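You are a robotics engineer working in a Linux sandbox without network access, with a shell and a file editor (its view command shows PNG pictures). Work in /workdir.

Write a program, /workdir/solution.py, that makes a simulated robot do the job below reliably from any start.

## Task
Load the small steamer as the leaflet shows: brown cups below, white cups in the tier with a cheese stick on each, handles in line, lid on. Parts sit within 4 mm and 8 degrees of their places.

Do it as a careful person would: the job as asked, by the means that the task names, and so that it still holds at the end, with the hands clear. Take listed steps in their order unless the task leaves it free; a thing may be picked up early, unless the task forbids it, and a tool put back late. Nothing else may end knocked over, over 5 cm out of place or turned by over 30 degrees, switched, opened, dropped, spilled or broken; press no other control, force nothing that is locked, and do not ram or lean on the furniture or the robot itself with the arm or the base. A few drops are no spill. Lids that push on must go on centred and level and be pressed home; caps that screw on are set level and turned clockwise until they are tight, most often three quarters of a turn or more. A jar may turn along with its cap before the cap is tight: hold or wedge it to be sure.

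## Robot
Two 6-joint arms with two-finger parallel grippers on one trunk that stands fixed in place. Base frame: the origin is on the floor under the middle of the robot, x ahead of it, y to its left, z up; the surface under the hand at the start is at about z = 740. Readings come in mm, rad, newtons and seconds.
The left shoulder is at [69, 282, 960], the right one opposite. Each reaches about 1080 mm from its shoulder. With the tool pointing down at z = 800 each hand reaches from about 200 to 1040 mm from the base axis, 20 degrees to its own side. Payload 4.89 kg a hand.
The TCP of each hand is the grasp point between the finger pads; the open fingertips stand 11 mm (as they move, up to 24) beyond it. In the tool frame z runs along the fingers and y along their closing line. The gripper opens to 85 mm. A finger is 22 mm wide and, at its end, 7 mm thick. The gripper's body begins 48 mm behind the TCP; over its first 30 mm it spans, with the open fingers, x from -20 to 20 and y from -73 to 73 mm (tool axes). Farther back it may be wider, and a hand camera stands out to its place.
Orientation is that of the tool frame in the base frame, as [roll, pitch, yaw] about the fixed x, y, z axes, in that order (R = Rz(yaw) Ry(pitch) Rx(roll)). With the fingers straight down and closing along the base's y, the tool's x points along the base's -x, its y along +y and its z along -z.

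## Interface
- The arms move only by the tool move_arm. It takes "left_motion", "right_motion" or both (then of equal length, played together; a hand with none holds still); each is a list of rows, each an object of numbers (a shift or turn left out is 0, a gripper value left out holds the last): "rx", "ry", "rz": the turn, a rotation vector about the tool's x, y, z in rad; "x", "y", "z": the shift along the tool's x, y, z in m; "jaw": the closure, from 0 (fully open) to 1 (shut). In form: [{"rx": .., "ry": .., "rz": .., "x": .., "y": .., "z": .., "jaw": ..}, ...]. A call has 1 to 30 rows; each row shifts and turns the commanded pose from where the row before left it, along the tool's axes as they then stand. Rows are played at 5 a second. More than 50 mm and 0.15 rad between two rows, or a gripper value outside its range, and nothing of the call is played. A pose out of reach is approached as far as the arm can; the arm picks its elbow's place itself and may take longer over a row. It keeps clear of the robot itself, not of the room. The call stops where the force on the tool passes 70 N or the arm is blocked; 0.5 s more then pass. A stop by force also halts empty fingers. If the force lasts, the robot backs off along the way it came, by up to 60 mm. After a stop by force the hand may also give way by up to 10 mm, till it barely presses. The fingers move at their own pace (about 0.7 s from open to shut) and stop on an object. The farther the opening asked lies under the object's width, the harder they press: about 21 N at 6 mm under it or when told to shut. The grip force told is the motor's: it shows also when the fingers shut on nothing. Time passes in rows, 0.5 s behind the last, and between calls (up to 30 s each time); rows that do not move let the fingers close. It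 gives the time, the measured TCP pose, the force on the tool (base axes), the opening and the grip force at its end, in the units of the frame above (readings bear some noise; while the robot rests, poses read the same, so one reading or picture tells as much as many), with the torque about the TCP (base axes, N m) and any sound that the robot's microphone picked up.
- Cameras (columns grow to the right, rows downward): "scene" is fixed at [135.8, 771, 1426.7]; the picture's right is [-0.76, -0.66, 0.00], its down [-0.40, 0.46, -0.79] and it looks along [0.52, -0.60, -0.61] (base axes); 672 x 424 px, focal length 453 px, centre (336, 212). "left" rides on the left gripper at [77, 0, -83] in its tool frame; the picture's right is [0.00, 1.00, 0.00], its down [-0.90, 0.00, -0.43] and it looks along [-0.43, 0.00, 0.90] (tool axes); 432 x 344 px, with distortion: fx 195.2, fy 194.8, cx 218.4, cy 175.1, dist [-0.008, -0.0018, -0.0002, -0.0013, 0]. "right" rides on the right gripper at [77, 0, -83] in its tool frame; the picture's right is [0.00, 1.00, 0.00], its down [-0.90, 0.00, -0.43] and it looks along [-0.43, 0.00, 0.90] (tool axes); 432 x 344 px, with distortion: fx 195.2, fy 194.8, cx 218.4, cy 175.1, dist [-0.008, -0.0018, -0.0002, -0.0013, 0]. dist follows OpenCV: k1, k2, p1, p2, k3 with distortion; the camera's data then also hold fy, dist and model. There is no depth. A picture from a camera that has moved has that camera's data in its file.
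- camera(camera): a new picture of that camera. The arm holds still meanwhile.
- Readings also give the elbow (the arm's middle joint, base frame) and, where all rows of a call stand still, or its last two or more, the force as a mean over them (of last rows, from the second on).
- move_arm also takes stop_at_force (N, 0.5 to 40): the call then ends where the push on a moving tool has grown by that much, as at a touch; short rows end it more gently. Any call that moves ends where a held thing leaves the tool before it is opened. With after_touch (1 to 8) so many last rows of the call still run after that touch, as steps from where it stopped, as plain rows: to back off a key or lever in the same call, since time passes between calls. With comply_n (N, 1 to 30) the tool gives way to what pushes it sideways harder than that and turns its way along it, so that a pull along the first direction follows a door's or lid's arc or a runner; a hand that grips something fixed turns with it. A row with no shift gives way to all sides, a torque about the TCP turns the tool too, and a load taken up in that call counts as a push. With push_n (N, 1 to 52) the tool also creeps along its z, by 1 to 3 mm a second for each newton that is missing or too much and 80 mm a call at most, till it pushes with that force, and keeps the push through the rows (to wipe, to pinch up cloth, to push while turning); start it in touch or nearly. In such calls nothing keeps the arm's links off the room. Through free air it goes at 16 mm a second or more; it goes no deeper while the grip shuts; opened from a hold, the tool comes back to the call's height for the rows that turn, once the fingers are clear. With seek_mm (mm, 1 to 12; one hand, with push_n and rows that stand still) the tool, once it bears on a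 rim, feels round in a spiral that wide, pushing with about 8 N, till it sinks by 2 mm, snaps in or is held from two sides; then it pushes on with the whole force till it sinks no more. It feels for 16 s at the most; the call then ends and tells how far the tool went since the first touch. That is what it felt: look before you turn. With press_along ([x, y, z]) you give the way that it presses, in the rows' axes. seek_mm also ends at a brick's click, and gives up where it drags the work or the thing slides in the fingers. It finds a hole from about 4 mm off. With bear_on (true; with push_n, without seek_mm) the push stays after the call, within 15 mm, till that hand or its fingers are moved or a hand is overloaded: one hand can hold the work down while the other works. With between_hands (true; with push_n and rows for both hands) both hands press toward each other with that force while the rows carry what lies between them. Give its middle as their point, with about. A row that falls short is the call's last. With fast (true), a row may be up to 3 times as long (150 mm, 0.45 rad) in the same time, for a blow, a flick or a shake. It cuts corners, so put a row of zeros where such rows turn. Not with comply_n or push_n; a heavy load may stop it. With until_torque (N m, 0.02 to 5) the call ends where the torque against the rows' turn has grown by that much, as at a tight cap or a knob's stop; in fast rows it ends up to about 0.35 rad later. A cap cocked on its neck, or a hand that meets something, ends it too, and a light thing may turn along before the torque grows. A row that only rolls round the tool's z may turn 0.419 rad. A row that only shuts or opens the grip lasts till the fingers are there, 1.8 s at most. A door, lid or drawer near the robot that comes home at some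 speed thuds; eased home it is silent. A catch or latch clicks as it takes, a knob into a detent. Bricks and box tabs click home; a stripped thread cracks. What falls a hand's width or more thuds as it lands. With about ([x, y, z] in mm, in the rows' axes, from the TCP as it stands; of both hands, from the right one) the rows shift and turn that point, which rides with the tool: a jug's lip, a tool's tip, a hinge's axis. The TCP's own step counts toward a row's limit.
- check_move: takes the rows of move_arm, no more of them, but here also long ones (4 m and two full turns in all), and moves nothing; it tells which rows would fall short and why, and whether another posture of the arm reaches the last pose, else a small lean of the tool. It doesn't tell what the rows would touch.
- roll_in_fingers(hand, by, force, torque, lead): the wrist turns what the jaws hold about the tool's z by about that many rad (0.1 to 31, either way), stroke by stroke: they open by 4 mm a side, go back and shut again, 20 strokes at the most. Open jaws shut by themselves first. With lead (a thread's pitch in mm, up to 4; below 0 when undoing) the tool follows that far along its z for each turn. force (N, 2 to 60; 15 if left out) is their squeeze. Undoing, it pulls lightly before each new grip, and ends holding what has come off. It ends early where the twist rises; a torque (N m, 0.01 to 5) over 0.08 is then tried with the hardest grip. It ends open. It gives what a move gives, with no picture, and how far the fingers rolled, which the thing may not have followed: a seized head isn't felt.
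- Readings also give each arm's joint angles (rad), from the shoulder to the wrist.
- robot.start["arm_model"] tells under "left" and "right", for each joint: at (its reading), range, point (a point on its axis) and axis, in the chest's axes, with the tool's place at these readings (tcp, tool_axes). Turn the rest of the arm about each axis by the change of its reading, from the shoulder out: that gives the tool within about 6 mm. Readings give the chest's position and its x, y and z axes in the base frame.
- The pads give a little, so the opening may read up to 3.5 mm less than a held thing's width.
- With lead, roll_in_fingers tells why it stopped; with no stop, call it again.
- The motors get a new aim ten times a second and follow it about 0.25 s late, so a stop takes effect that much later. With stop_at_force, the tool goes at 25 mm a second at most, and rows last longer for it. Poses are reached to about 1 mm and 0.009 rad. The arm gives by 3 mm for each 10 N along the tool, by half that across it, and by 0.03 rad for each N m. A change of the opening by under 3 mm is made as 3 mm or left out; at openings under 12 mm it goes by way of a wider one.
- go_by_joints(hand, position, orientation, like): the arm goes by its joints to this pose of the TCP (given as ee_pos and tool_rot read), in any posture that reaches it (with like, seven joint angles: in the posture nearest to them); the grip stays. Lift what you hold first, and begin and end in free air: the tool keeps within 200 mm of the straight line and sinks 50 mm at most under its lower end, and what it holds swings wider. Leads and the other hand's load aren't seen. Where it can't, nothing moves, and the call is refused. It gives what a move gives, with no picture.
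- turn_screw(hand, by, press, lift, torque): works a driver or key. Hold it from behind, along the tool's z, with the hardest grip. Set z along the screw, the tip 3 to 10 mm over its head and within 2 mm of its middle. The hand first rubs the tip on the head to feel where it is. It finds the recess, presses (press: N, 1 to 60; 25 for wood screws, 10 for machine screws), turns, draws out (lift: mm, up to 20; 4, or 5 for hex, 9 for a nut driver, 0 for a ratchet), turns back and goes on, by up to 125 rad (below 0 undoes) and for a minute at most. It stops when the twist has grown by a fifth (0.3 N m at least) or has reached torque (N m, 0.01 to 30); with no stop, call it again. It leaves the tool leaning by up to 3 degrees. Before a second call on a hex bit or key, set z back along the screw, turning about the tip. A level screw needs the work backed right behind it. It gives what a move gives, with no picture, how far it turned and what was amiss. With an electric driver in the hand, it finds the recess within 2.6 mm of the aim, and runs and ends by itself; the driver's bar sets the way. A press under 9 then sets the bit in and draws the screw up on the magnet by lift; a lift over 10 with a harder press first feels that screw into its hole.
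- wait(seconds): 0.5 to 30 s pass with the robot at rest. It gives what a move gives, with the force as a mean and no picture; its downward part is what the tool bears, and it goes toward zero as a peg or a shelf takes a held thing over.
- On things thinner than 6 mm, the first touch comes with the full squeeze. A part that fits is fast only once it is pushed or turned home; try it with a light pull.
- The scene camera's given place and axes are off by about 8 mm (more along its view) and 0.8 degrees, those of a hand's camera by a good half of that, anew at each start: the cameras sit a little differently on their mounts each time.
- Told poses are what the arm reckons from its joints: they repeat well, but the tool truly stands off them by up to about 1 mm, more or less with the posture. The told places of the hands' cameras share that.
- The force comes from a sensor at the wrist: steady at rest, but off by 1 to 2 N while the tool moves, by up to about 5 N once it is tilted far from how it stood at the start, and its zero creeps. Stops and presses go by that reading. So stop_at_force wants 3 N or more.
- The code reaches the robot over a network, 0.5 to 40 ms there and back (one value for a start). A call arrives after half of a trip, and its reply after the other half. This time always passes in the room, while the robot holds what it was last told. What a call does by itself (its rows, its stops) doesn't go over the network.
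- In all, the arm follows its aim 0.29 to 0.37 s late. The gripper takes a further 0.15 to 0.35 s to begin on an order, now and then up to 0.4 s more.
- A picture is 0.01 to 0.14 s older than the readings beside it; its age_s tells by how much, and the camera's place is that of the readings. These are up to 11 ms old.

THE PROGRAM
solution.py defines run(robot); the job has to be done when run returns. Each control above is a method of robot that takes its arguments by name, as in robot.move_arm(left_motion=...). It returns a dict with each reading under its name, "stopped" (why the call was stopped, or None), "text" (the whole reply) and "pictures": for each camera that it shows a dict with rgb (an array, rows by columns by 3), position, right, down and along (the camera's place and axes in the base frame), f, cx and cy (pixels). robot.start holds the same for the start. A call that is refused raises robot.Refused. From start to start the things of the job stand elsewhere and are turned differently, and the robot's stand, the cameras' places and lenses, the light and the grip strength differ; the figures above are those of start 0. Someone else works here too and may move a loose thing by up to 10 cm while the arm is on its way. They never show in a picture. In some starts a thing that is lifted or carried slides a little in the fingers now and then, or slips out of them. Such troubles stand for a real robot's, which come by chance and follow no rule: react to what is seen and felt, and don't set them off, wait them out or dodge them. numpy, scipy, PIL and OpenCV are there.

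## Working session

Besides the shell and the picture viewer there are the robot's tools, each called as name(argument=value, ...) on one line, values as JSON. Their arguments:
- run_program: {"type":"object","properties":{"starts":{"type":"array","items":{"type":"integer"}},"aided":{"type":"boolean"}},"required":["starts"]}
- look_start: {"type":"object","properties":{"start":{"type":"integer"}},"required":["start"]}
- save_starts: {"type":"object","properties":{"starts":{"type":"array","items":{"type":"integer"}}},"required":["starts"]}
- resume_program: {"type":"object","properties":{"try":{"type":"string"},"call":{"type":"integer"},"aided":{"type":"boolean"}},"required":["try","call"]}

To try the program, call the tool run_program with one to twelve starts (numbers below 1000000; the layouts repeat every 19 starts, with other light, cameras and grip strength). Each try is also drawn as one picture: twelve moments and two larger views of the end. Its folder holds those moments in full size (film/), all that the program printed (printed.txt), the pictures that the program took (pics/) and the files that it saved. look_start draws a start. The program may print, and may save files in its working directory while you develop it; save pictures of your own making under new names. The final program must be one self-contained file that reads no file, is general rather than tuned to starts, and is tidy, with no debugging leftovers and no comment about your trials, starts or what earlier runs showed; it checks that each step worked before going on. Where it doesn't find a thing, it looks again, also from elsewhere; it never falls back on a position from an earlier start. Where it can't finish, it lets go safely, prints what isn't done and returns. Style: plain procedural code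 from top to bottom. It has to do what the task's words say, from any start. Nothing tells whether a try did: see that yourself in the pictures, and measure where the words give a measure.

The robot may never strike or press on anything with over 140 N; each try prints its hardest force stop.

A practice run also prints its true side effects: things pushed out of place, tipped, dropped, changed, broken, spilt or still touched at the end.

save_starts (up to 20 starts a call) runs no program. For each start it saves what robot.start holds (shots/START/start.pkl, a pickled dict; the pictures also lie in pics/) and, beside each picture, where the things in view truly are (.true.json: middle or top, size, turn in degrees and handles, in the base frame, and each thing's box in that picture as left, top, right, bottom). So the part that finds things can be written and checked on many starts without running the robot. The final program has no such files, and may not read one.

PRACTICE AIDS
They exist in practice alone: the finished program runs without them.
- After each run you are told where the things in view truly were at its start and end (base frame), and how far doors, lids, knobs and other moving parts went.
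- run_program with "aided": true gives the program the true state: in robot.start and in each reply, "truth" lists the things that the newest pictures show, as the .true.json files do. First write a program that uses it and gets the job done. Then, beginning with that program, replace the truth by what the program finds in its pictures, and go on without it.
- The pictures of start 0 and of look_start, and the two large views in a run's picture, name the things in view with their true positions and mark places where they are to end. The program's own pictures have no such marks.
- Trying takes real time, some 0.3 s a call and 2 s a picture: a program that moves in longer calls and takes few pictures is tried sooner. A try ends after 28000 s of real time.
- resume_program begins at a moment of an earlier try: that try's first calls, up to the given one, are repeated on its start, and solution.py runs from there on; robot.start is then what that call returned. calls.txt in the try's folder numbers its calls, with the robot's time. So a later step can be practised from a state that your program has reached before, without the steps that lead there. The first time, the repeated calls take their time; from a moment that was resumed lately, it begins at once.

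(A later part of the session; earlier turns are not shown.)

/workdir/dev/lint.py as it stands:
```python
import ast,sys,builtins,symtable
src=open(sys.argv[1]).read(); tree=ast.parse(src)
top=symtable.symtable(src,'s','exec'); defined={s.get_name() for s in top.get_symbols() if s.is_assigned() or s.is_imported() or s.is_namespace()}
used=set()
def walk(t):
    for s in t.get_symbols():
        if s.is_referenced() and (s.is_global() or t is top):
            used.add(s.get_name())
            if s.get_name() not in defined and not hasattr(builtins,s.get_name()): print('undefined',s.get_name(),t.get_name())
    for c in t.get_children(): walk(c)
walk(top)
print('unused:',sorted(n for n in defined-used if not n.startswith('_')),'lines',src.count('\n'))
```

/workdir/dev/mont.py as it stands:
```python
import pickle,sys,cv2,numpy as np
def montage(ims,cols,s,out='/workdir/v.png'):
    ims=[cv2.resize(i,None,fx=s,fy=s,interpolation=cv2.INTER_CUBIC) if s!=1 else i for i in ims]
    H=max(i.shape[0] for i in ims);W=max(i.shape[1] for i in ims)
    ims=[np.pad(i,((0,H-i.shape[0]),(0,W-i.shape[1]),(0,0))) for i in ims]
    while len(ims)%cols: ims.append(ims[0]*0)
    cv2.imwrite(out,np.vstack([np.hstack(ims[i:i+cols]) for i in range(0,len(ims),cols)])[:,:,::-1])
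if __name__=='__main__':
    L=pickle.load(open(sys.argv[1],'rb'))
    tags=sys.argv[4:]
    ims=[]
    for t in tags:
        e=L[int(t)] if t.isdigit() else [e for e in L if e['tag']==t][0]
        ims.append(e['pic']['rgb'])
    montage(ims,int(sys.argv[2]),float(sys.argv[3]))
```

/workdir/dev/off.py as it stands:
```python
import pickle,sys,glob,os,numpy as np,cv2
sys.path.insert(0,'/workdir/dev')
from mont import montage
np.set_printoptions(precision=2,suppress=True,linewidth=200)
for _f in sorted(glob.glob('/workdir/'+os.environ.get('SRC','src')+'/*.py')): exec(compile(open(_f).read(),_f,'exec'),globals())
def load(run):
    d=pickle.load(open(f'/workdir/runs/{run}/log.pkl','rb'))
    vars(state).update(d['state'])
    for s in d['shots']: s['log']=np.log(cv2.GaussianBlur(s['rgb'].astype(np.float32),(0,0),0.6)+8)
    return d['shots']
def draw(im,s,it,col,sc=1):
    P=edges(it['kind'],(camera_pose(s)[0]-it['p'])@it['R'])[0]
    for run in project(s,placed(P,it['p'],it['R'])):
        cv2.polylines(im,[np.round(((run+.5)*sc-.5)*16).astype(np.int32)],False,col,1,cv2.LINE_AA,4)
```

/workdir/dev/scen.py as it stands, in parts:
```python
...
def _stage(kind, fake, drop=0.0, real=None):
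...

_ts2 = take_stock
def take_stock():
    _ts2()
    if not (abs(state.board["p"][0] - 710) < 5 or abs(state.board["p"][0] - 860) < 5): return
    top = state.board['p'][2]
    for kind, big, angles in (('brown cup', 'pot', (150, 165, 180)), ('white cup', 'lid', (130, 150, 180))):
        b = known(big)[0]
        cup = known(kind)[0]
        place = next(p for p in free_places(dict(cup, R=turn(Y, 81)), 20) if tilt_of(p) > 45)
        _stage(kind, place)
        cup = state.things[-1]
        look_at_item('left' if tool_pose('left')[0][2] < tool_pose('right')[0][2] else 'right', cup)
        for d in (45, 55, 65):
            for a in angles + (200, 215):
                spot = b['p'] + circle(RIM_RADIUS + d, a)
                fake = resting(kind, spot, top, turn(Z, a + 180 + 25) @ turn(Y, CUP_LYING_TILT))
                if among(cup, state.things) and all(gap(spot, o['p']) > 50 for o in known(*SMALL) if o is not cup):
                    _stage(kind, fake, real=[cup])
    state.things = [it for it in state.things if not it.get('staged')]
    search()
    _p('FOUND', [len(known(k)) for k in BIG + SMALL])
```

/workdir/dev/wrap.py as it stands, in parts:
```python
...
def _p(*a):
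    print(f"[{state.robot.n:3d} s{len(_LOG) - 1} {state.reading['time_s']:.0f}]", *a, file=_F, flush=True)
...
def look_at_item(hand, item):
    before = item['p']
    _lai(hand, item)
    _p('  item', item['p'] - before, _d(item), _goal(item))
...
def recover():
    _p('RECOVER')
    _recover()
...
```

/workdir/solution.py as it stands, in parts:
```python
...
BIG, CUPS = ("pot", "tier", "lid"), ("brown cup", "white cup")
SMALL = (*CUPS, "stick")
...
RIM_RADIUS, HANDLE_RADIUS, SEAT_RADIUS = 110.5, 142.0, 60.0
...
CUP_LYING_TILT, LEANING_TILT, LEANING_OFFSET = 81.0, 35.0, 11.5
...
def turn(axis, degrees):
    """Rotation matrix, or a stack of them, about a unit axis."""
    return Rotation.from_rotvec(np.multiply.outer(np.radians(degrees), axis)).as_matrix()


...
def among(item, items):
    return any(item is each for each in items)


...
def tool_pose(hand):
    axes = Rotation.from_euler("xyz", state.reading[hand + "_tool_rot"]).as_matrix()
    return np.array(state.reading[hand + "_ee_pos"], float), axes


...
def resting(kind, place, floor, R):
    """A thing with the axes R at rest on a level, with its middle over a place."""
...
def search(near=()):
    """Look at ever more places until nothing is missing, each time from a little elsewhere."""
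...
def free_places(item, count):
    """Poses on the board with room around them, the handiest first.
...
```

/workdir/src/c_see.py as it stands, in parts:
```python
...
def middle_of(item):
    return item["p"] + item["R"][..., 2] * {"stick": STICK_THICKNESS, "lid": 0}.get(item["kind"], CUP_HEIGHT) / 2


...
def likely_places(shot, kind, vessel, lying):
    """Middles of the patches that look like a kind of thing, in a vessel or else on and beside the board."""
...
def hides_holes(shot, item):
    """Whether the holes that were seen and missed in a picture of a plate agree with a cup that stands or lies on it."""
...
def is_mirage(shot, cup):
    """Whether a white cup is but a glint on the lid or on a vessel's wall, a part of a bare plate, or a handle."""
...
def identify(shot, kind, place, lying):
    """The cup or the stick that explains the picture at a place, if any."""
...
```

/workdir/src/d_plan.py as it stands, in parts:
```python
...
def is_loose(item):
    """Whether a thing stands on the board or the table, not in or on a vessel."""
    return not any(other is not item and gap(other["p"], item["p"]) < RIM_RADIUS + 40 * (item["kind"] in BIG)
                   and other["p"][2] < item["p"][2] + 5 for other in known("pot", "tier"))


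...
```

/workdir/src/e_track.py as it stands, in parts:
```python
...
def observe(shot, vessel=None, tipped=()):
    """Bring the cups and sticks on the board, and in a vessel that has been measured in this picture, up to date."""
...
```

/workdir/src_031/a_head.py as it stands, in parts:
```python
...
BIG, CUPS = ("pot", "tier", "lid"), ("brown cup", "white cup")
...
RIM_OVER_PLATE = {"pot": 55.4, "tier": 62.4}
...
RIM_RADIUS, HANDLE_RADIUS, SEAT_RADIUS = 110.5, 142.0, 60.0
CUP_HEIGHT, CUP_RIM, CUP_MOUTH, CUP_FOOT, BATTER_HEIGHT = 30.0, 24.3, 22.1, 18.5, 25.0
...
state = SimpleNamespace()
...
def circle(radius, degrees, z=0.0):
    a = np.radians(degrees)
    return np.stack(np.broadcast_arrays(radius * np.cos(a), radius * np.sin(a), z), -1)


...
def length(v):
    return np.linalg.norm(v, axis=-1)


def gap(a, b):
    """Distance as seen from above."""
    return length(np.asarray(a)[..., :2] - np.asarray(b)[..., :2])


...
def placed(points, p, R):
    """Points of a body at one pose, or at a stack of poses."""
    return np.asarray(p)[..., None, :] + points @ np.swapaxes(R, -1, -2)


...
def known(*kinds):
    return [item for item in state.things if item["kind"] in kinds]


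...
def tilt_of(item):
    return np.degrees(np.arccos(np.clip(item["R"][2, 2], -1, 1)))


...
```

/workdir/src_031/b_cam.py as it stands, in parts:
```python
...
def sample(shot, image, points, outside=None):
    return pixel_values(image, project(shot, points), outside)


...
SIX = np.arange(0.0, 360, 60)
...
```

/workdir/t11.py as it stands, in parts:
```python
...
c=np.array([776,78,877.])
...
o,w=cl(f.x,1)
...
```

```bash
cd /workdir && python3 - <<'E'
import sys; sys.path.insert(0,'dev'); from ed import F
with F('a_head') as rep:
    rep('''# The least edge strength and share of its colour that a small thing must show.
EVIDENCE = {"brown cup": (0.5, 0.15), "white cup": (0.2, 0.6), "stick": (0.62, 0.5)}
LYING_EVIDENCE = {"brown cup": (0.45, 0.6), "white cup": (0.45, 0.8), "stick": (0.62, 0.5)}
''','''# The least edge strength and share of its colour that a small thing must show; and a cup on its side, where it is
# new and where it is known to lie.
EVIDENCE = {"brown cup": (0.5, 0.15), "white cup": (0.2, 0.6), "stick": (0.62, 0.5)}
LYING_EVIDENCE = {"brown cup": (0.45, 0.6), "white cup": (0.45, 0.8)}
STILL_LYING_EVIDENCE = (0.36, 0.3)
''')
with F('c_see') as rep:
    rep('''    for cup in known(*CUPS) if lying else ():
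        free &= (gap(grid, cup["p"]) > CUP_RIM + 8) | (tilt_of(cup) > 45)
''','''    if lying:
        for cup in known(*CUPS):
            free &= (gap(grid, cup["p"]) > CUP_RIM + 8) | (tilt_of(cup) > 45)
        for handle in (point for item in known("pot", "tier") for point in handle_points(item)):
            free &= gap(eye + (grid - eye) * (eye[2] - handle[2]) / (eye[2] - grid[..., 2:]), handle) > 14
''')
    rep('''def is_mirage(shot, cup):
    """Whether a white cup is but a glint on the lid or on a vessel's wall, a part of a bare plate, or a handle."""
''','''def is_mirage(shot, cup):
    """Whether a white cup is but a glint on the lid or on a vessel's wall, or a part of a bare plate."""
''')
    rep('''    light = shot["log"].mean(-1)
    dark = sample(shot, light, middle_of(cup) + circle(10, SIX[None])).mean() < np.median(light) - 0.25
    return glint or dark and tilt_of(cup) > 45 or not is_loose(cup) and not hides_holes(shot, cup)
''','''    return glint or not is_loose(cup) and not hides_holes(shot, cup)
''')
    rep('''def identify(shot, kind, place, lying):
    """The cup or the stick that explains the picture at a place, if any."""
    needed, colour = (LYING_EVIDENCE if lying else EVIDENCE)[kind]
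''','''def identify(shot, kind, place, lying, evidence):
    """The cup or the stick that explains the picture at a place, if any."""
    needed, colour = evidence
''')
with F('a_head') as rep:
    rep('''def outline(item):''','''def handle_points(vessel):
    points = [(side * r, t, RIM_OVER_PLATE[vessel["kind"]] - 11)
              for side in (-1, 1) for r in (122, HANDLE_RADIUS) for t in (-26, -9, 9, 26)]
    return placed(np.array(points), vessel["p"], vessel["R"])


def outline(item):''')
    rep('''        handles = [(side * r, t, 0) for side in (-1, 1) for r in (122, HANDLE_RADIUS) for t in (-26, -9, 9, 26)]
''','')
    rep('''for h in placed(np.array(handles), p, R)])''','''for h in handle_points(item)])''')
with F('e_track') as rep:
    rep('''    places = [(place, False) for place in likely_places(shot, kind, vessel, False)]
''','''    places = [(place, False, EVIDENCE[kind]) for place in likely_places(shot, kind, vessel, False)]
''')
    rep('''        if lying or not any(length(place - other) < 3 for other, _ in places):
            places.append((place, lying))
''','''        if lying or not any(length(place - other[0]) < 3 for other in places):
            places.append((place, lying, STILL_LYING_EVIDENCE if lying and kind in CUPS else EVIDENCE[kind]))
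''')
    rep('''        places += [(place, True) for place in likely_places(shot, kind, vessel, True)]
    found = [item for place, lying in places if (item := identify(shot, kind, place, lying))]
''','''        places += [(place, True, LYING_EVIDENCE[kind]) for place in likely_places(shot, kind, vessel, True)]
    found = [item for candidate in places if (item := identify(shot, kind, *candidate))]
''')
    rep('''key=lambda item: (tilt_of(item) > 45, -item["strength"])):''','''key=lambda item: 0.2 * (tilt_of(item) > 45) - item["strength"]):''')
E
cat > t70.py <<'E'
# replay observe on given shots, print white/brown cups after
exec(open('dev/off.py').read())
import copy
for a in sys.argv[1:]:
    r,ids=a.split(':'); S=load(r)
    for i in map(int,ids.split(',')):
        s=S[i]; state.mount=s['mount']; state.things=copy.deepcopy(s['things']); state.done=s['done']; state.held=None
        observe(s); observe(s,None,CUPS)
        print(r,i,[(c['kind'][0],c['p'].round(0).tolist(),round(tilt_of(c)),np.round(c.get('dbg',0),2).tolist()) for c in known(*CUPS) if tilt_of(c)>45],len(known('white cup')))
E
export OMP_NUM_THREADS=1 OPENBLAS_NUM_THREADS=1; python3 t70.py 033_start0:37,68,92,105,113,110,116 033_start9:22 033_start3:22 031_start44:20,50 032_start63:53 031_start59:63,86 022_start23:53 032_start58:129 032_start64:53,76 030_start50:47 033_start58:17
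```

```text
033_start0 37 [('b', [606.0, 70.0, 770.0], 81, [0.78, 0.71]), ('w', [662.0, -102.0, 770.0], 81, [0.71, 0.44])] 6
033_start0 68 [('w', [662.0, -103.0, 770.0], 81, [0.75, 0.54])] 6
033_start0 92 [('w', [662.0, -102.0, 770.0], 81, [0.67, 0.41])] 6
033_start0 105 [('w', [663.0, -103.0, 770.0], 81, [0.59, 0.37])] 6
033_start0 113 [('w', [695.0, -116.0, 770.0], 81, [0.38, 1.0])] 6
033_start0 110 [('w', [663.0, -102.0, 770.0], 81, [0.57, 1.0])] 6
033_start0 116 [('w', [696.0, -115.0, 770.0], 81, [0.6, 1.0])] 6
033_start9 22 [('b', [733.0, -61.0, 770.0], 81, 0), ('w', [719.0, 131.0, 770.0], 81, [0.63, 1.0])] 6
033_start3 22 [('w', [573.0, 122.0, 770.0], 81, [0.63, 0.96])] 6
031_start44 20 [('w', [597.0, -345.0, 758.0], 81, [0.62, 0.97])] 6
031_start44 50 [('w', [595.0, -345.0, 758.0], 81, [0.56, 0.71])] 6
032_start63 53 [('w', [595.0, -344.0, 758.0], 81, [0.72, 0.76])] 6
031_start59 63 [] 5
031_start59 86 [] 5
022_start23 53 [] 5
032_start58 129 [('w', [746.0, -49.0, 770.0], 81, [0.49, 0.9])] 5
032_start64 53 [('w', [762.0, -90.0, 770.0], 81, [0.7, 1.0])] 6
032_start64 76 [('w', [761.0, -89.0, 770.0], 81, [0.72, 1.0])] 6
030_start50 47 [] 5
033_start58 17 [('w', [826.0, -276.0, 770.0], 81, [0.57, 1.0]), ('w', [809.0, -219.0, 770.0], 81, [0.57, 1.0]), ('w', [884.0, -223.0, 770.0], 81, [0.48, 1.0])] 6
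```

```bash
cd /workdir && python3 - <<'E'
s=open('dev/scen.py').read()
s=s[:s.index('_ts2 = take_stock')]
s+='''
_ts2 = take_stock
def take_stock():
    _ts2()
    top = state.board['p'][2]
    rng = np.random.default_rng(int(abs(known('stick')[0]['p'][0]) * 100))
    for kind, big, angles in (('brown cup', 'tier', (200, 220, 180, 160)), ('white cup', 'lid', (130, 150, 180, 200))):
        try:
            b = known(big)[0]
            cup = known(kind)[0]
            place = next(p for p in free_places(dict(cup, R=turn(Y, 81)), 20) if tilt_of(p) > 45)
            _stage(kind, place)
            cup = state.things[-1]
            look_at_item('left' if tool_pose('left')[0][2] < tool_pose('right')[0][2] else 'right', cup)
            twist = rng.uniform(-70, 70)
            for d in (38, 45, 55, 65):
                for a in angles:
                    spot = b['p'] + circle(RIM_RADIUS + d, a)
                    fake = resting(kind, spot, top, turn(Z, a + 180 + twist) @ turn(Y, CUP_LYING_TILT))
                    if among(cup, state.things) and all(gap(spot, o['p']) > 50 for o in known(*SMALL) if o is not cup):
                        _stage(kind, fake, real=[cup])
        except Trouble:
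            recover()
    state.things = [it for it in state.things if not it.get('staged')]
    search()
    _p('FOUND', [len(known(k)) for k in BIG + SMALL])
'''
open('dev/scen.py','w').write(s)
E
cat src/*.py dev/wrap.py dev/scen.py > solution.py; python3 dev/lint.py solution.py
```

```text
unused: [] lines 1862
```

run_program(starts=[9,10,3,1,7,12], aided=true)

```text
start 9: the program ran to its end; ended at 1296 s after 591 calls; force stops 0; side effects: none; picture: runs/034_start9/film.png
truly, at the start (base frame, mm): small steamer pot middle [926.0, 78.0, 814.0], turned -90.0 degrees; small steamer tier middle [929.0, 393.0, 785.0], turned -68.0 degrees; small steamer lid middle [929.0, -227.0, 806.0], turned -90.0 degrees; brown batter cup middle [704.0, 276.0, 767.0], turned 61.0 degrees; white batter cup middle [701.0, -167.0, 767.0], turned -90.0 degrees; cheese stick middle [723.0, 203.0, 757.0], turned -86.0 degrees; brown batter cup middle [683.0, 396.0, 767.0], turned 51.0 degrees; white batter cup middle [701.0, -247.0, 767.0], turned -90.0 degrees; cheese stick middle [761.0, 172.0, 757.0], turned 29.0 degrees; brown batter cup middle [701.0, 483.0, 767.0], turned -90.0 degrees; white batter cup middle [683.0, -343.0, 767.0], turned 56.0 degrees; cheese stick middle [780.0, -4.0, 757.0], turned 124.0 degrees; brown batter cup middle [779.0, 323.0, 767.0], turned -90.0 degrees; white batter cup middle [779.0, -167.0, 767.0], turned -90.0 degrees; cheese stick middle [778.0, -96.0, 757.0], turned 83.0 degrees; brown batter cup middle [760.0, 78.0, 767.0], turned 176.0 degrees
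truly, at the end (base frame, mm): small steamer pot middle [926.0, 78.0, 814.0], turned -90.0 degrees; small steamer tier middle [927.0, 78.0, 900.0], turned -90.0 degrees; small steamer lid middle [928.0, 79.0, 978.0], turned -75.0 degrees; white batter cup middle [978.0, 108.0, 886.0], turned -60.0 degrees; cheese stick middle [927.0, 138.0, 901.0], turned -90.0 degrees; white batter cup middle [980.0, 49.0, 886.0], turned -127.0 degrees; cheese stick middle [979.0, 108.0, 901.0], turned 30.0 degrees; white batter cup middle [874.0, 107.0, 886.0], turned -149.0 degrees; cheese stick middle [874.0, 107.0, 901.0], turned 150.0 degrees; white batter cup middle [927.0, 138.0, 886.0], turned -59.0 degrees; cheese stick middle [928.0, 18.0, 901.0], turned 91.0 degrees; white batter cup middle [928.0, 18.0, 886.0], turned 164.0 degrees; cheese stick middle [979.0, 49.0, 901.0], turned -30.0 degrees; brown batter cup middle [926.0, 137.0, 837.0], turned -138.0 degrees; white batter cup middle [874.0, 47.0, 886.0], turned -34.0 degrees; cheese stick middle [874.0, 48.0, 901.0], turned 30.0 degrees
Trouble: the brown cup is not where it was.
Trouble: the stick is not where it was.
Trouble: the stick has slipped out.
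cpu 187.0

start 10: the program ran to its end; ended at 1038 s after 497 calls; force stops 0; side effects: none; picture: runs/034_start10/film.png
truly, at the start (base frame, mm): small steamer pot middle [926.0, 78.0, 814.0], turned -90.0 degrees; small steamer tier middle [929.0, 393.0, 785.0], turned -68.0 degrees; small steamer lid middle [929.0, -227.0, 806.0], turned -90.0 degrees; brown batter cup middle [693.0, 292.0, 767.0], turned 153.0 degrees; white batter cup middle [701.0, -167.0, 767.0], turned -90.0 degrees; cheese stick middle [713.0, 162.0, 757.0], turned 123.0 degrees; brown batter cup middle [701.0, 403.0, 767.0], turned -90.0 degrees; white batter cup middle [701.0, -247.0, 767.0], turned -90.0 degrees; cheese stick middle [771.0, 166.0, 757.0], turned 169.0 degrees; brown batter cup middle [701.0, 483.0, 767.0], turned -90.0 degrees; white batter cup middle [706.0, -351.0, 767.0], turned -33.0 degrees; cheese stick middle [667.0, -16.0, 757.0], turned 69.0 degrees; brown batter cup middle [779.0, 323.0, 767.0], turned -90.0 degrees; white batter cup middle [779.0, -167.0, 767.0], turned -90.0 degrees; cheese stick middle [781.0, 75.0, 757.0], turned 84.0 degrees; brown batter cup middle [779.0, 403.0, 767.0], turned -90.0 degrees
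truly, at the end (base frame, mm): small steamer pot middle [926.0, 78.0, 814.0], turned -90.0 degrees; small steamer tier middle [926.0, 79.0, 900.0], turned -90.0 degrees; small steamer lid middle [927.0, 80.0, 978.0], turned -75.0 degrees; white batter cup middle [978.0, 111.0, 886.0], turned -113.0 degrees; cheese stick middle [979.0, 49.0, 901.0], turned 150.0 degrees; white batter cup middle [927.0, 140.0, 886.0], turned -90.0 degrees; cheese stick middle [978.0, 110.0, 901.0], turned -150.0 degrees; white batter cup middle [874.0, 49.0, 886.0], turned -39.0 degrees; cheese stick middle [927.0, 140.0, 901.0], turned 90.0 degrees; white batter cup middle [978.0, 49.0, 886.0], turned -82.0 degrees; cheese stick middle [926.0, 20.0, 901.0], turned 91.0 degrees; white batter cup middle [874.0, 109.0, 886.0], turned -90.0 degrees; cheese stick middle [875.0, 49.0, 901.0], turned -150.0 degrees; white batter cup middle [926.0, 18.0, 886.0], turned -113.0 degrees; purple puto pack middle [846.0, -635.0, 762.0], turned 3.0 degrees
cpu 115.6

start 3: the program ran to its end; ended at 1139 s after 542 calls; force stops 0; side effects: none; picture: runs/034_start3/film.png
truly, at the start (base frame, mm): small steamer pot middle [865.0, -72.0, 814.0], turned 177.0 degrees; small steamer tier middle [779.0, 293.0, 785.0], turned -68.0 degrees; small steamer lid middle [779.0, -327.0, 806.0], turned -90.0 degrees; brown batter cup middle [551.0, 223.0, 767.0], turned -90.0 degrees; white batter cup middle [554.0, -219.0, 767.0], turned -27.0 degrees; cheese stick middle [544.0, 33.0, 757.0], turned -114.0 degrees; brown batter cup middle [515.0, 91.0, 767.0], turned 15.0 degrees; white batter cup middle [529.0, -341.0, 767.0], turned -68.0 degrees; cheese stick middle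 [610.0, 70.0, 757.0], turned -163.0 degrees; brown batter cup middle [551.0, 383.0, 767.0], turned -90.0 degrees; white batter cup middle [553.0, -446.0, 767.0], turned 95.0 degrees; cheese stick middle [610.0, 1.0, 757.0], turned 169.0 degrees; brown batter cup middle [629.0, 223.0, 767.0], turned -90.0 degrees; white batter cup middle [532.0, -92.0, 767.0], turned -26.0 degrees; cheese stick middle [611.0, -92.0, 757.0], turned 77.0 degrees; brown batter cup middle [575.0, 303.0, 767.0], turned 111.0 degrees
truly, at the end (base frame, mm): small steamer pot middle [865.0, -72.0, 814.0], turned 177.0 degrees; small steamer tier middle [865.0, -71.0, 900.0], turned -3.0 degrees; brown batter cup middle [891.0, -126.0, 837.0], turned -86.0 degrees; white batter cup middle [805.0, -68.0, 886.0], turned -31.0 degrees; white batter cup middle [892.0, -124.0, 886.0], turned -19.0 degrees; cheese stick middle [893.0, -123.0, 901.0], turned 116.0 degrees; white batter cup middle [898.0, -22.0, 886.0], turned 23.0 degrees; cheese stick middle [925.0, -75.0, 901.0], turned 176.0 degrees; white batter cup middle [925.0, -75.0, 886.0], turned -22.0 degrees; cheese stick middle [898.0, -22.0, 901.0], turned 56.0 degrees; white batter cup middle [838.0, -18.0, 886.0], turned 19.0 degrees; white batter cup middle [832.0, -121.0, 886.0], turned -116.0 degrees; purple puto pack middle [696.0, -735.0, 762.0], turned 3.0 degrees
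Trouble: the white cup did not go down into its place.
Trouble: the white cup has slipped out.
cpu 149.0

start 1: the program ran to its end; ended at 1049 s after 501 calls; force stops 0; side effects: none; picture: runs/034_start1/film.png
truly, at the start (base frame, mm): small steamer pot middle [876.0, 78.0, 814.0], turned -90.0 degrees; small steamer tier middle [879.0, 393.0, 785.0], turned -68.0 degrees; small steamer lid middle [879.0, -227.0, 806.0], turned -90.0 degrees; brown batter cup middle [655.0, 304.0, 767.0], turned -78.0 degrees; white batter cup middle [618.0, -105.0, 767.0], turned 154.0 degrees; cheese stick middle [734.0, 127.0, 757.0], turned -43.0 degrees; brown batter cup middle [623.0, 390.0, 767.0], turned -25.0 degrees; white batter cup middle [651.0, -247.0, 767.0], turned -90.0 degrees; cheese stick middle [734.0, 182.0, 757.0], turned -157.0 degrees; brown batter cup middle [651.0, 483.0, 767.0], turned -90.0 degrees; white batter cup middle [651.0, -327.0, 767.0], turned -90.0 degrees; cheese stick middle [671.0, -46.0, 757.0], turned 160.0 degrees; brown batter cup middle [729.0, 323.0, 767.0], turned -90.0 degrees; white batter cup middle [729.0, -167.0, 767.0], turned -90.0 degrees; cheese stick middle [676.0, 2.0, 757.0], turned -136.0 degrees; brown batter cup middle [729.0, 403.0, 767.0], turned -90.0 degrees
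truly, at the end (base frame, mm): small steamer pot middle [876.0, 78.0, 814.0], turned -90.0 degrees; small steamer tier middle [875.0, 77.0, 900.0], turned -90.0 degrees; small steamer lid middle [876.0, 78.0, 978.0], turned -75.0 degrees; brown batter cup middle [927.0, 49.0, 837.0], turned -139.0 degrees; white batter cup middle [821.0, 46.0, 886.0], turned 29.0 degrees; cheese stick middle [822.0, 46.0, 901.0], turned -151.0 degrees; white batter cup middle [926.0, 106.0, 886.0], turned -46.0 degrees; cheese stick middle [873.0, 16.0, 901.0], turned -90.0 degrees; white batter cup middle [926.0, 47.0, 886.0], turned -113.0 degrees; cheese stick middle [926.0, 106.0, 901.0], turned -150.0 degrees; white batter cup middle [874.0, 137.0, 886.0], turned -90.0 degrees; cheese stick middle [925.0, 48.0, 901.0], turned 150.0 degrees; white batter cup middle [823.0, 107.0, 886.0], turned -90.0 degrees; cheese stick middle [823.0, 107.0, 901.0], turned 149.0 degrees; white batter cup middle [874.0, 17.0, 886.0], turned -121.0 degrees; cheese stick middle [874.0, 136.0, 901.0], turned 90.0 degrees
cpu 141.8

start 7: the program ran to its end; ended at 954 s after 465 calls; force stops 0; side effects: none; picture: runs/034_start7/film.png
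truly, at the start (base frame, mm): small steamer pot middle [826.0, 78.0, 814.0], turned -90.0 degrees; small steamer tier middle [829.0, 393.0, 785.0], turned -68.0 degrees; small steamer lid middle [829.0, -227.0, 806.0], turned -90.0 degrees; brown batter cup middle [601.0, 323.0, 767.0], turned -90.0 degrees; white batter cup middle [573.0, -170.0, 767.0], turned -42.0 degrees; cheese stick middle [636.0, 244.0, 757.0], turned -50.0 degrees; brown batter cup middle [569.0, 411.0, 767.0], turned -104.0 degrees; white batter cup middle [601.0, -247.0, 767.0], turned -90.0 degrees; cheese stick middle [664.0, 172.0, 757.0], turned -156.0 degrees; brown batter cup middle [601.0, 483.0, 767.0], turned -90.0 degrees; white batter cup middle [567.0, -348.0, 767.0], turned -47.0 degrees; cheese stick middle [675.0, -178.0, 757.0], turned 6.0 degrees; brown batter cup middle [679.0, 323.0, 767.0], turned -90.0 degrees; white batter cup middle [675.0, -119.0, 767.0], turned 72.0 degrees; cheese stick middle [588.0, 163.0, 757.0], turned -7.0 degrees; brown batter cup middle [679.0, 403.0, 767.0], turned -90.0 degrees
truly, at the end (base frame, mm): small steamer pot middle [826.0, 78.0, 814.0], turned -90.0 degrees; small steamer tier middle [826.0, 77.0, 900.0], turned -91.0 degrees; small steamer lid middle [825.0, 77.0, 978.0], turned -69.0 degrees; white batter cup middle [877.0, 45.0, 886.0], turned 33.0 degrees; cheese stick middle [828.0, 137.0, 901.0], turned -91.0 degrees; white batter cup middle [824.0, 16.0, 886.0], turned -103.0 degrees; cheese stick middle [773.0, 47.0, 901.0], turned -151.0 degrees; white batter cup middle [775.0, 108.0, 886.0], turned 142.0 degrees; white batter cup middle [878.0, 106.0, 886.0], turned 63.0 degrees; cheese stick middle [877.0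, 47.0, 901.0], turned -31.0 degrees; white batter cup middle [827.0, 137.0, 886.0], turned 96.0 degrees; cheese stick middle [876.0, 105.0, 901.0], turned -151.0 degrees; white batter cup middle [773.0, 47.0, 886.0], turned -99.0 degrees; cheese stick middle [825.0, 17.0, 901.0], turned 90.0 degrees; purple puto pack middle [746.0, -635.0, 762.0], turned 3.0 degrees; white puto pack middle [746.0, -730.0, 762.0], turned -2.0 degrees
Trouble: the brown cup cannot be gripped as planned.
cpu 107.4

start 12: the program ran to its end; ended at 1012 s after 509 calls; force stops 0; side effects: none; picture: runs/034_start12/film.png
truly, at the start (base frame, mm): small steamer pot middle [822.0, -64.0, 814.0], turned -89.0 degrees; small steamer tier middle [821.0, 251.0, 785.0], turned -67.0 degrees; small steamer lid middle [886.0, -349.0, 806.0], turned -7.0 degrees; brown batter cup middle [594.0, 178.0, 767.0], turned -89.0 degrees; white batter cup middle [591.0, -322.0, 767.0], turned -33.0 degrees; cheese stick middle [593.0, 77.0, 757.0], turned 10.0 degrees; brown batter cup middle [566.0, 257.0, 767.0], turned 82.0 degrees; white batter cup middle [654.0, -238.0, 767.0], turned 41.0 degrees; cheese stick middle [642.0, -16.0, 757.0], turned 173.0 degrees; brown batter cup middle [592.0, 338.0, 767.0], turned -89.0 degrees; white batter cup middle [580.0, -476.0, 767.0], turned -134.0 degrees; cheese stick middle [581.0, -231.0, 757.0], turned 45.0 degrees; brown batter cup middle [672.0, 179.0, 767.0], turned -89.0 degrees; white batter cup middle [678.0, -311.0, 767.0], turned -89.0 degrees; cheese stick middle [590.0, -390.0, 757.0], turned 154.0 degrees; brown batter cup middle [671.0, 259.0, 767.0], turned -89.0 degrees
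truly, at the end (base frame, mm): small steamer pot middle [822.0, -64.0, 814.0], turned -89.0 degrees; small steamer tier middle [822.0, -65.0, 900.0], turned -89.0 degrees; small steamer lid middle [824.0, -65.0, 978.0], turned 1.0 degrees; white batter cup middle [875.0, -95.0, 886.0], turned -24.0 degrees; cheese stick middle [874.0, -35.0, 901.0], turned 30.0 degrees; white batter cup middle [770.0, -95.0, 886.0], turned -11.0 degrees; cheese stick middle [772.0, -36.0, 901.0], turned 150.0 degrees; white batter cup middle [772.0, -36.0, 886.0], turned -68.0 degrees; cheese stick middle [823.0, -124.0, 901.0], turned 91.0 degrees; white batter cup middle [822.0, -4.0, 886.0], turned -58.0 degrees; cheese stick middle [874.0, -95.0, 901.0], turned 151.0 degrees; white batter cup middle [823.0, -124.0, 886.0], turned -58.0 degrees; cheese stick middle [823.0, -5.0, 901.0], turned 91.0 degrees; white batter cup middle [873.0, -34.0, 886.0], turned -14.0 degrees; cheese stick middle [771.0, -97.0, 901.0], turned 31.0 degrees; purple puto pack middle [746.0, -785.0, 762.0], turned 3.0 degrees
Trouble: the white cup cannot be gripped as planned.
cpu 122.8
```

```bash
cd /workdir && python3 ok.py 034; wc -l src/*.py; cat build.sh; cat dev/wrap.py
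```

```text
034_start1 tier 1.4 z900 yaw+0.0 t0 | lid 1.4 z978 t0 | brown n5 1.4 z837-837 t0 | white n4 2.3 z886-886 t0 | stick n4 2.2 z901-901 t0 yaw1.0
034_start10 tier 1.0 z900 yaw+0.0 t0 | lid 1.4 z978 t0 | brown n5 2.0 z837-837 t0 | white n4 2.0 z886-886 t0 | stick n4 1.4 z901-901 t0 yaw1.0
034_start12 tier 1.0 z900 yaw+0.0 t0 | lid 2.0 z978 t0 | brown n5 2.3 z837-837 t0 | white n4 2.5 z886-886 t0 | stick n4 2.5 z901-901 t0 yaw1.0
034_start3 tier 1.0 z900 yaw+0.0 t0 | lid 2.0 z978 t0 | brown n5 1.5 z837-837 t0 | white n4 1.4 z886-886 t0 | stick n4 1.6 z901-901 t0 yaw1.0
034_start7 tier 1.0 z900 yaw-1.0 t0 | lid 1.0 z978 t0 | brown n5 1.0 z837-837 t0 | white n4 1.4 z886-886 t0 | stick n4 1.1 z901-901 t0 yaw0.0
034_start9 tier 1.0 z900 yaw+0.0 t0 | lid 1.4 z978 t0 | brown n5 2.2 z837-837 t0 | white n4 1.4 z886-886 t0 | stick n4 1.4 z901-901 t0 yaw1.0
  369 src/a_head.py
  241 src/b_cam.py
  383 src/c_see.py
  131 src/d_plan.py
  199 src/e_track.py
  365 src/f_job.py
 1688 total
cd /workdir && cat src/*.py dev/wrap.py > solution.py && python3 dev/lint.py solution.py


# ======== development harness ========
import pickle as _pickle, time as _time, traceback as _tb, sys as _sys
np.set_printoptions(precision=1, suppress=True, linewidth=200)
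_LOG = []
_F = open('trace.txt', 'w')
def _p(*a):
    print(f"[{state.robot.n:3d} s{len(_LOG) - 1} {state.reading['time_s']:.0f}]", *a, file=_F, flush=True)
_snap = snap
def snap(hand):
    s = _snap(hand)
    f = _sys._getframe(1); tag = f.f_code.co_name + '<' + f.f_back.f_code.co_name
    s['id'] = len(_LOG)
    e = {k: v for k, v in s.items() if k != 'log'}
    state.truth = state.robot.last.get('truth')
    e.update(rgb=state.robot.last['pictures'][hand]['rgb'], truth=state.truth, tag=tag, t=state.reading['time_s'],
             call=state.robot.n, things=_pickle.loads(_pickle.dumps(state.things)), mount=dict(state.mount),
             held=_pickle.loads(_pickle.dumps(state.held and (state.held.hand, state.held.load, state.held.item))), done=list(state.done))
    _LOG.append(e)
    return s
def _true(item):
    key = item['kind'].split()[0]
    T = [t for t in (getattr(state, 'truth', None) or []) if key in t['name'].split()]
    if not T: return ''
    off = {'pot': -7.1, 'tier': 29.4, 'lid': 54.5}.get(item['kind'])
    m = middle_of(item) if off is None else item['p'] + item['R'][:, 2] * off
    t = min(T, key=lambda t: length(np.array(t['centre']) - m))
    y = f" yaw{wrap(yaw_of(item) - t['yaw'], 180):+.0f}" if key in ('stick', 'tier', 'pot') else ''
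    return f"err{m - t['centre']}{y} tilt {tilt_of(item):.0f}/{t['tilt']}"
def _d(item):
    return f"{item['kind']} {item['p']} {np.round(item.get('dbg', 0), 2).tolist()} {_true(item)}"
class _Spy:
    def __init__(s, r): s.r = r; s.start = r.start; s.Refused = r.Refused; s.n = 0
    def __getattr__(s, k):
        f = getattr(s.r, k)
        def g(**kw):
            s.n += 1
            s.last = f(**kw)
            h = 'left' if 'left_motion' in kw else 'right'
            if s.last.get('stopped') and kw.get('stop_at_force') != 3: _p('  STOP', s.last['stopped'][11:55], s.last[h + '_ee_pos'], s.last[h + '_ft_force'], s.last[h + '_opening'])
            for line in s.last.get('text', '').splitlines():
                if ('sound' in line.lower() or 'short' in line.lower()): _p('  TEXT', line[:200])
            return s.last
        return g
_pick, _put, _lal, _lai, _measure, _observe, _cc, _recover, _so, _ts = pick, put, look_at_load, look_at_item, measure, observe, inspect, recover, set_opening, take_stock
def pick(hand, item, load):
    _p('PICK', hand, item['kind'], item['p'], 'handicap', round(load['handicap'], 2), 'tilt', round(tilt_of({'R': -load['R']})), 'w', load['width'])
    _pick(hand, item, load)
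def set_opening(hand, opening):
    _so(hand, opening)
    _p(f"  jaw {opening:.1f} -> {opening_of(hand)} {state.reading[hand + '_grip_force']} N z {tool_pose(hand)[0][2]:.1f} F", state.reading[hand + '_ft_force'])
def look_at_load(hand, load):
    before = dict(load)
    s = _lal(hand, load)
    _p('  load', load['p'] - before['p'], Rotation.from_matrix(load['R'] @ before['R'].T).as_rotvec(degrees=True), _d(dict(held_pose(hand, load), dbg=state.plate_dbg if load['kind'] == 'tier' else getattr(state, 'load_dbg', 0))))
    load['dbg'] = 1
    return s
def _goal(item):
    try:
        g = min(goals(item['kind']), key=lambda g: length(g['p'] - item['p']))
        return f"GOAL d{item['p'] - g['p']} yaw{wrap(yaw_of(item) - yaw_of(g), 180) * (item['kind'] in ('stick', 'tier')):+.1f}" if length(g['p'] - item['p']) < 30 else ''
    except IndexError: return ''
def look_at_item(hand, item):
    before = item['p']
    _lai(hand, item)
    _p('  item', item['p'] - before, _d(item), _goal(item))
def inspect(item):
    _cc(item)
    _p('  insp', _d(item), _goal(item) if item['kind'] != 'pot' else '')
def measure(shot, vessel, *a):
    before = vessel['p']
    ok = _measure(shot, vessel, *a)
    _p('  meas', ok, vessel['p'] - before, _true(vessel), state.plate_dbg)
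    return ok
_pi = plate_in
def plate_in(shot, vessel, guess, leeway, *a):
    global fit_plate
    keep = fit_plate; got = []
    fit_plate = lambda *b: got.append(keep(*b)) or got[0]
    try: return _pi(shot, vessel, guess, leeway, *a)
    finally: fit_plate = keep; state.plate_dbg = [int(x) for x in got[0][0].get('dbg', [])]
def observe(shot, *a):
    before = list(state.things)
    _observe(shot, *a)
    if getattr(state, 'stocked', 0):
        for it in state.things:
            if not any(it is b for b in before): _p('  + NEW', _d(it))
    for it in before:
        if not among(it, state.things): _p('  - GONE', _d(it))
def recover():
    _p('RECOVER')
    _recover()
def take_stock():
    _ts()
    state.stocked = 1
    _p('STOCK', [len(known(k)) for k in BIG + SMALL], state.margin)
_lower = lower
def lower(hand, p, R, enough, step=45.0):
    n = state.robot.n
    h = _lower(hand, p, R, enough, step)
    if state.robot.n - n > 1 or h > enough: _p('  LOWER', state.robot.n - n, 'calls; over enough', round(h - enough, 1), 'step', step)
    return h
_init = Trouble.__init__
def _tinit(self, *a):
    _init(self, *a); _p('TROUBLE', *a)
Trouble.__init__ = _tinit
_run = run
def run(robot):
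    try:
        _run(_Spy(robot))
    finally:
        print('cpu', round(_time.process_time(), 1))
        _pickle.dump(dict(shots=_LOG, state={k: v for k, v in vars(state).items() if k not in ('robot', 'reading')}), open('log.pkl', 'wb'))

_complete = complete
def complete(kind):
    _complete(kind)
    _p('DONE', kind)
    for it in known(kind): _p('     ', _d(it), _goal(it))
```

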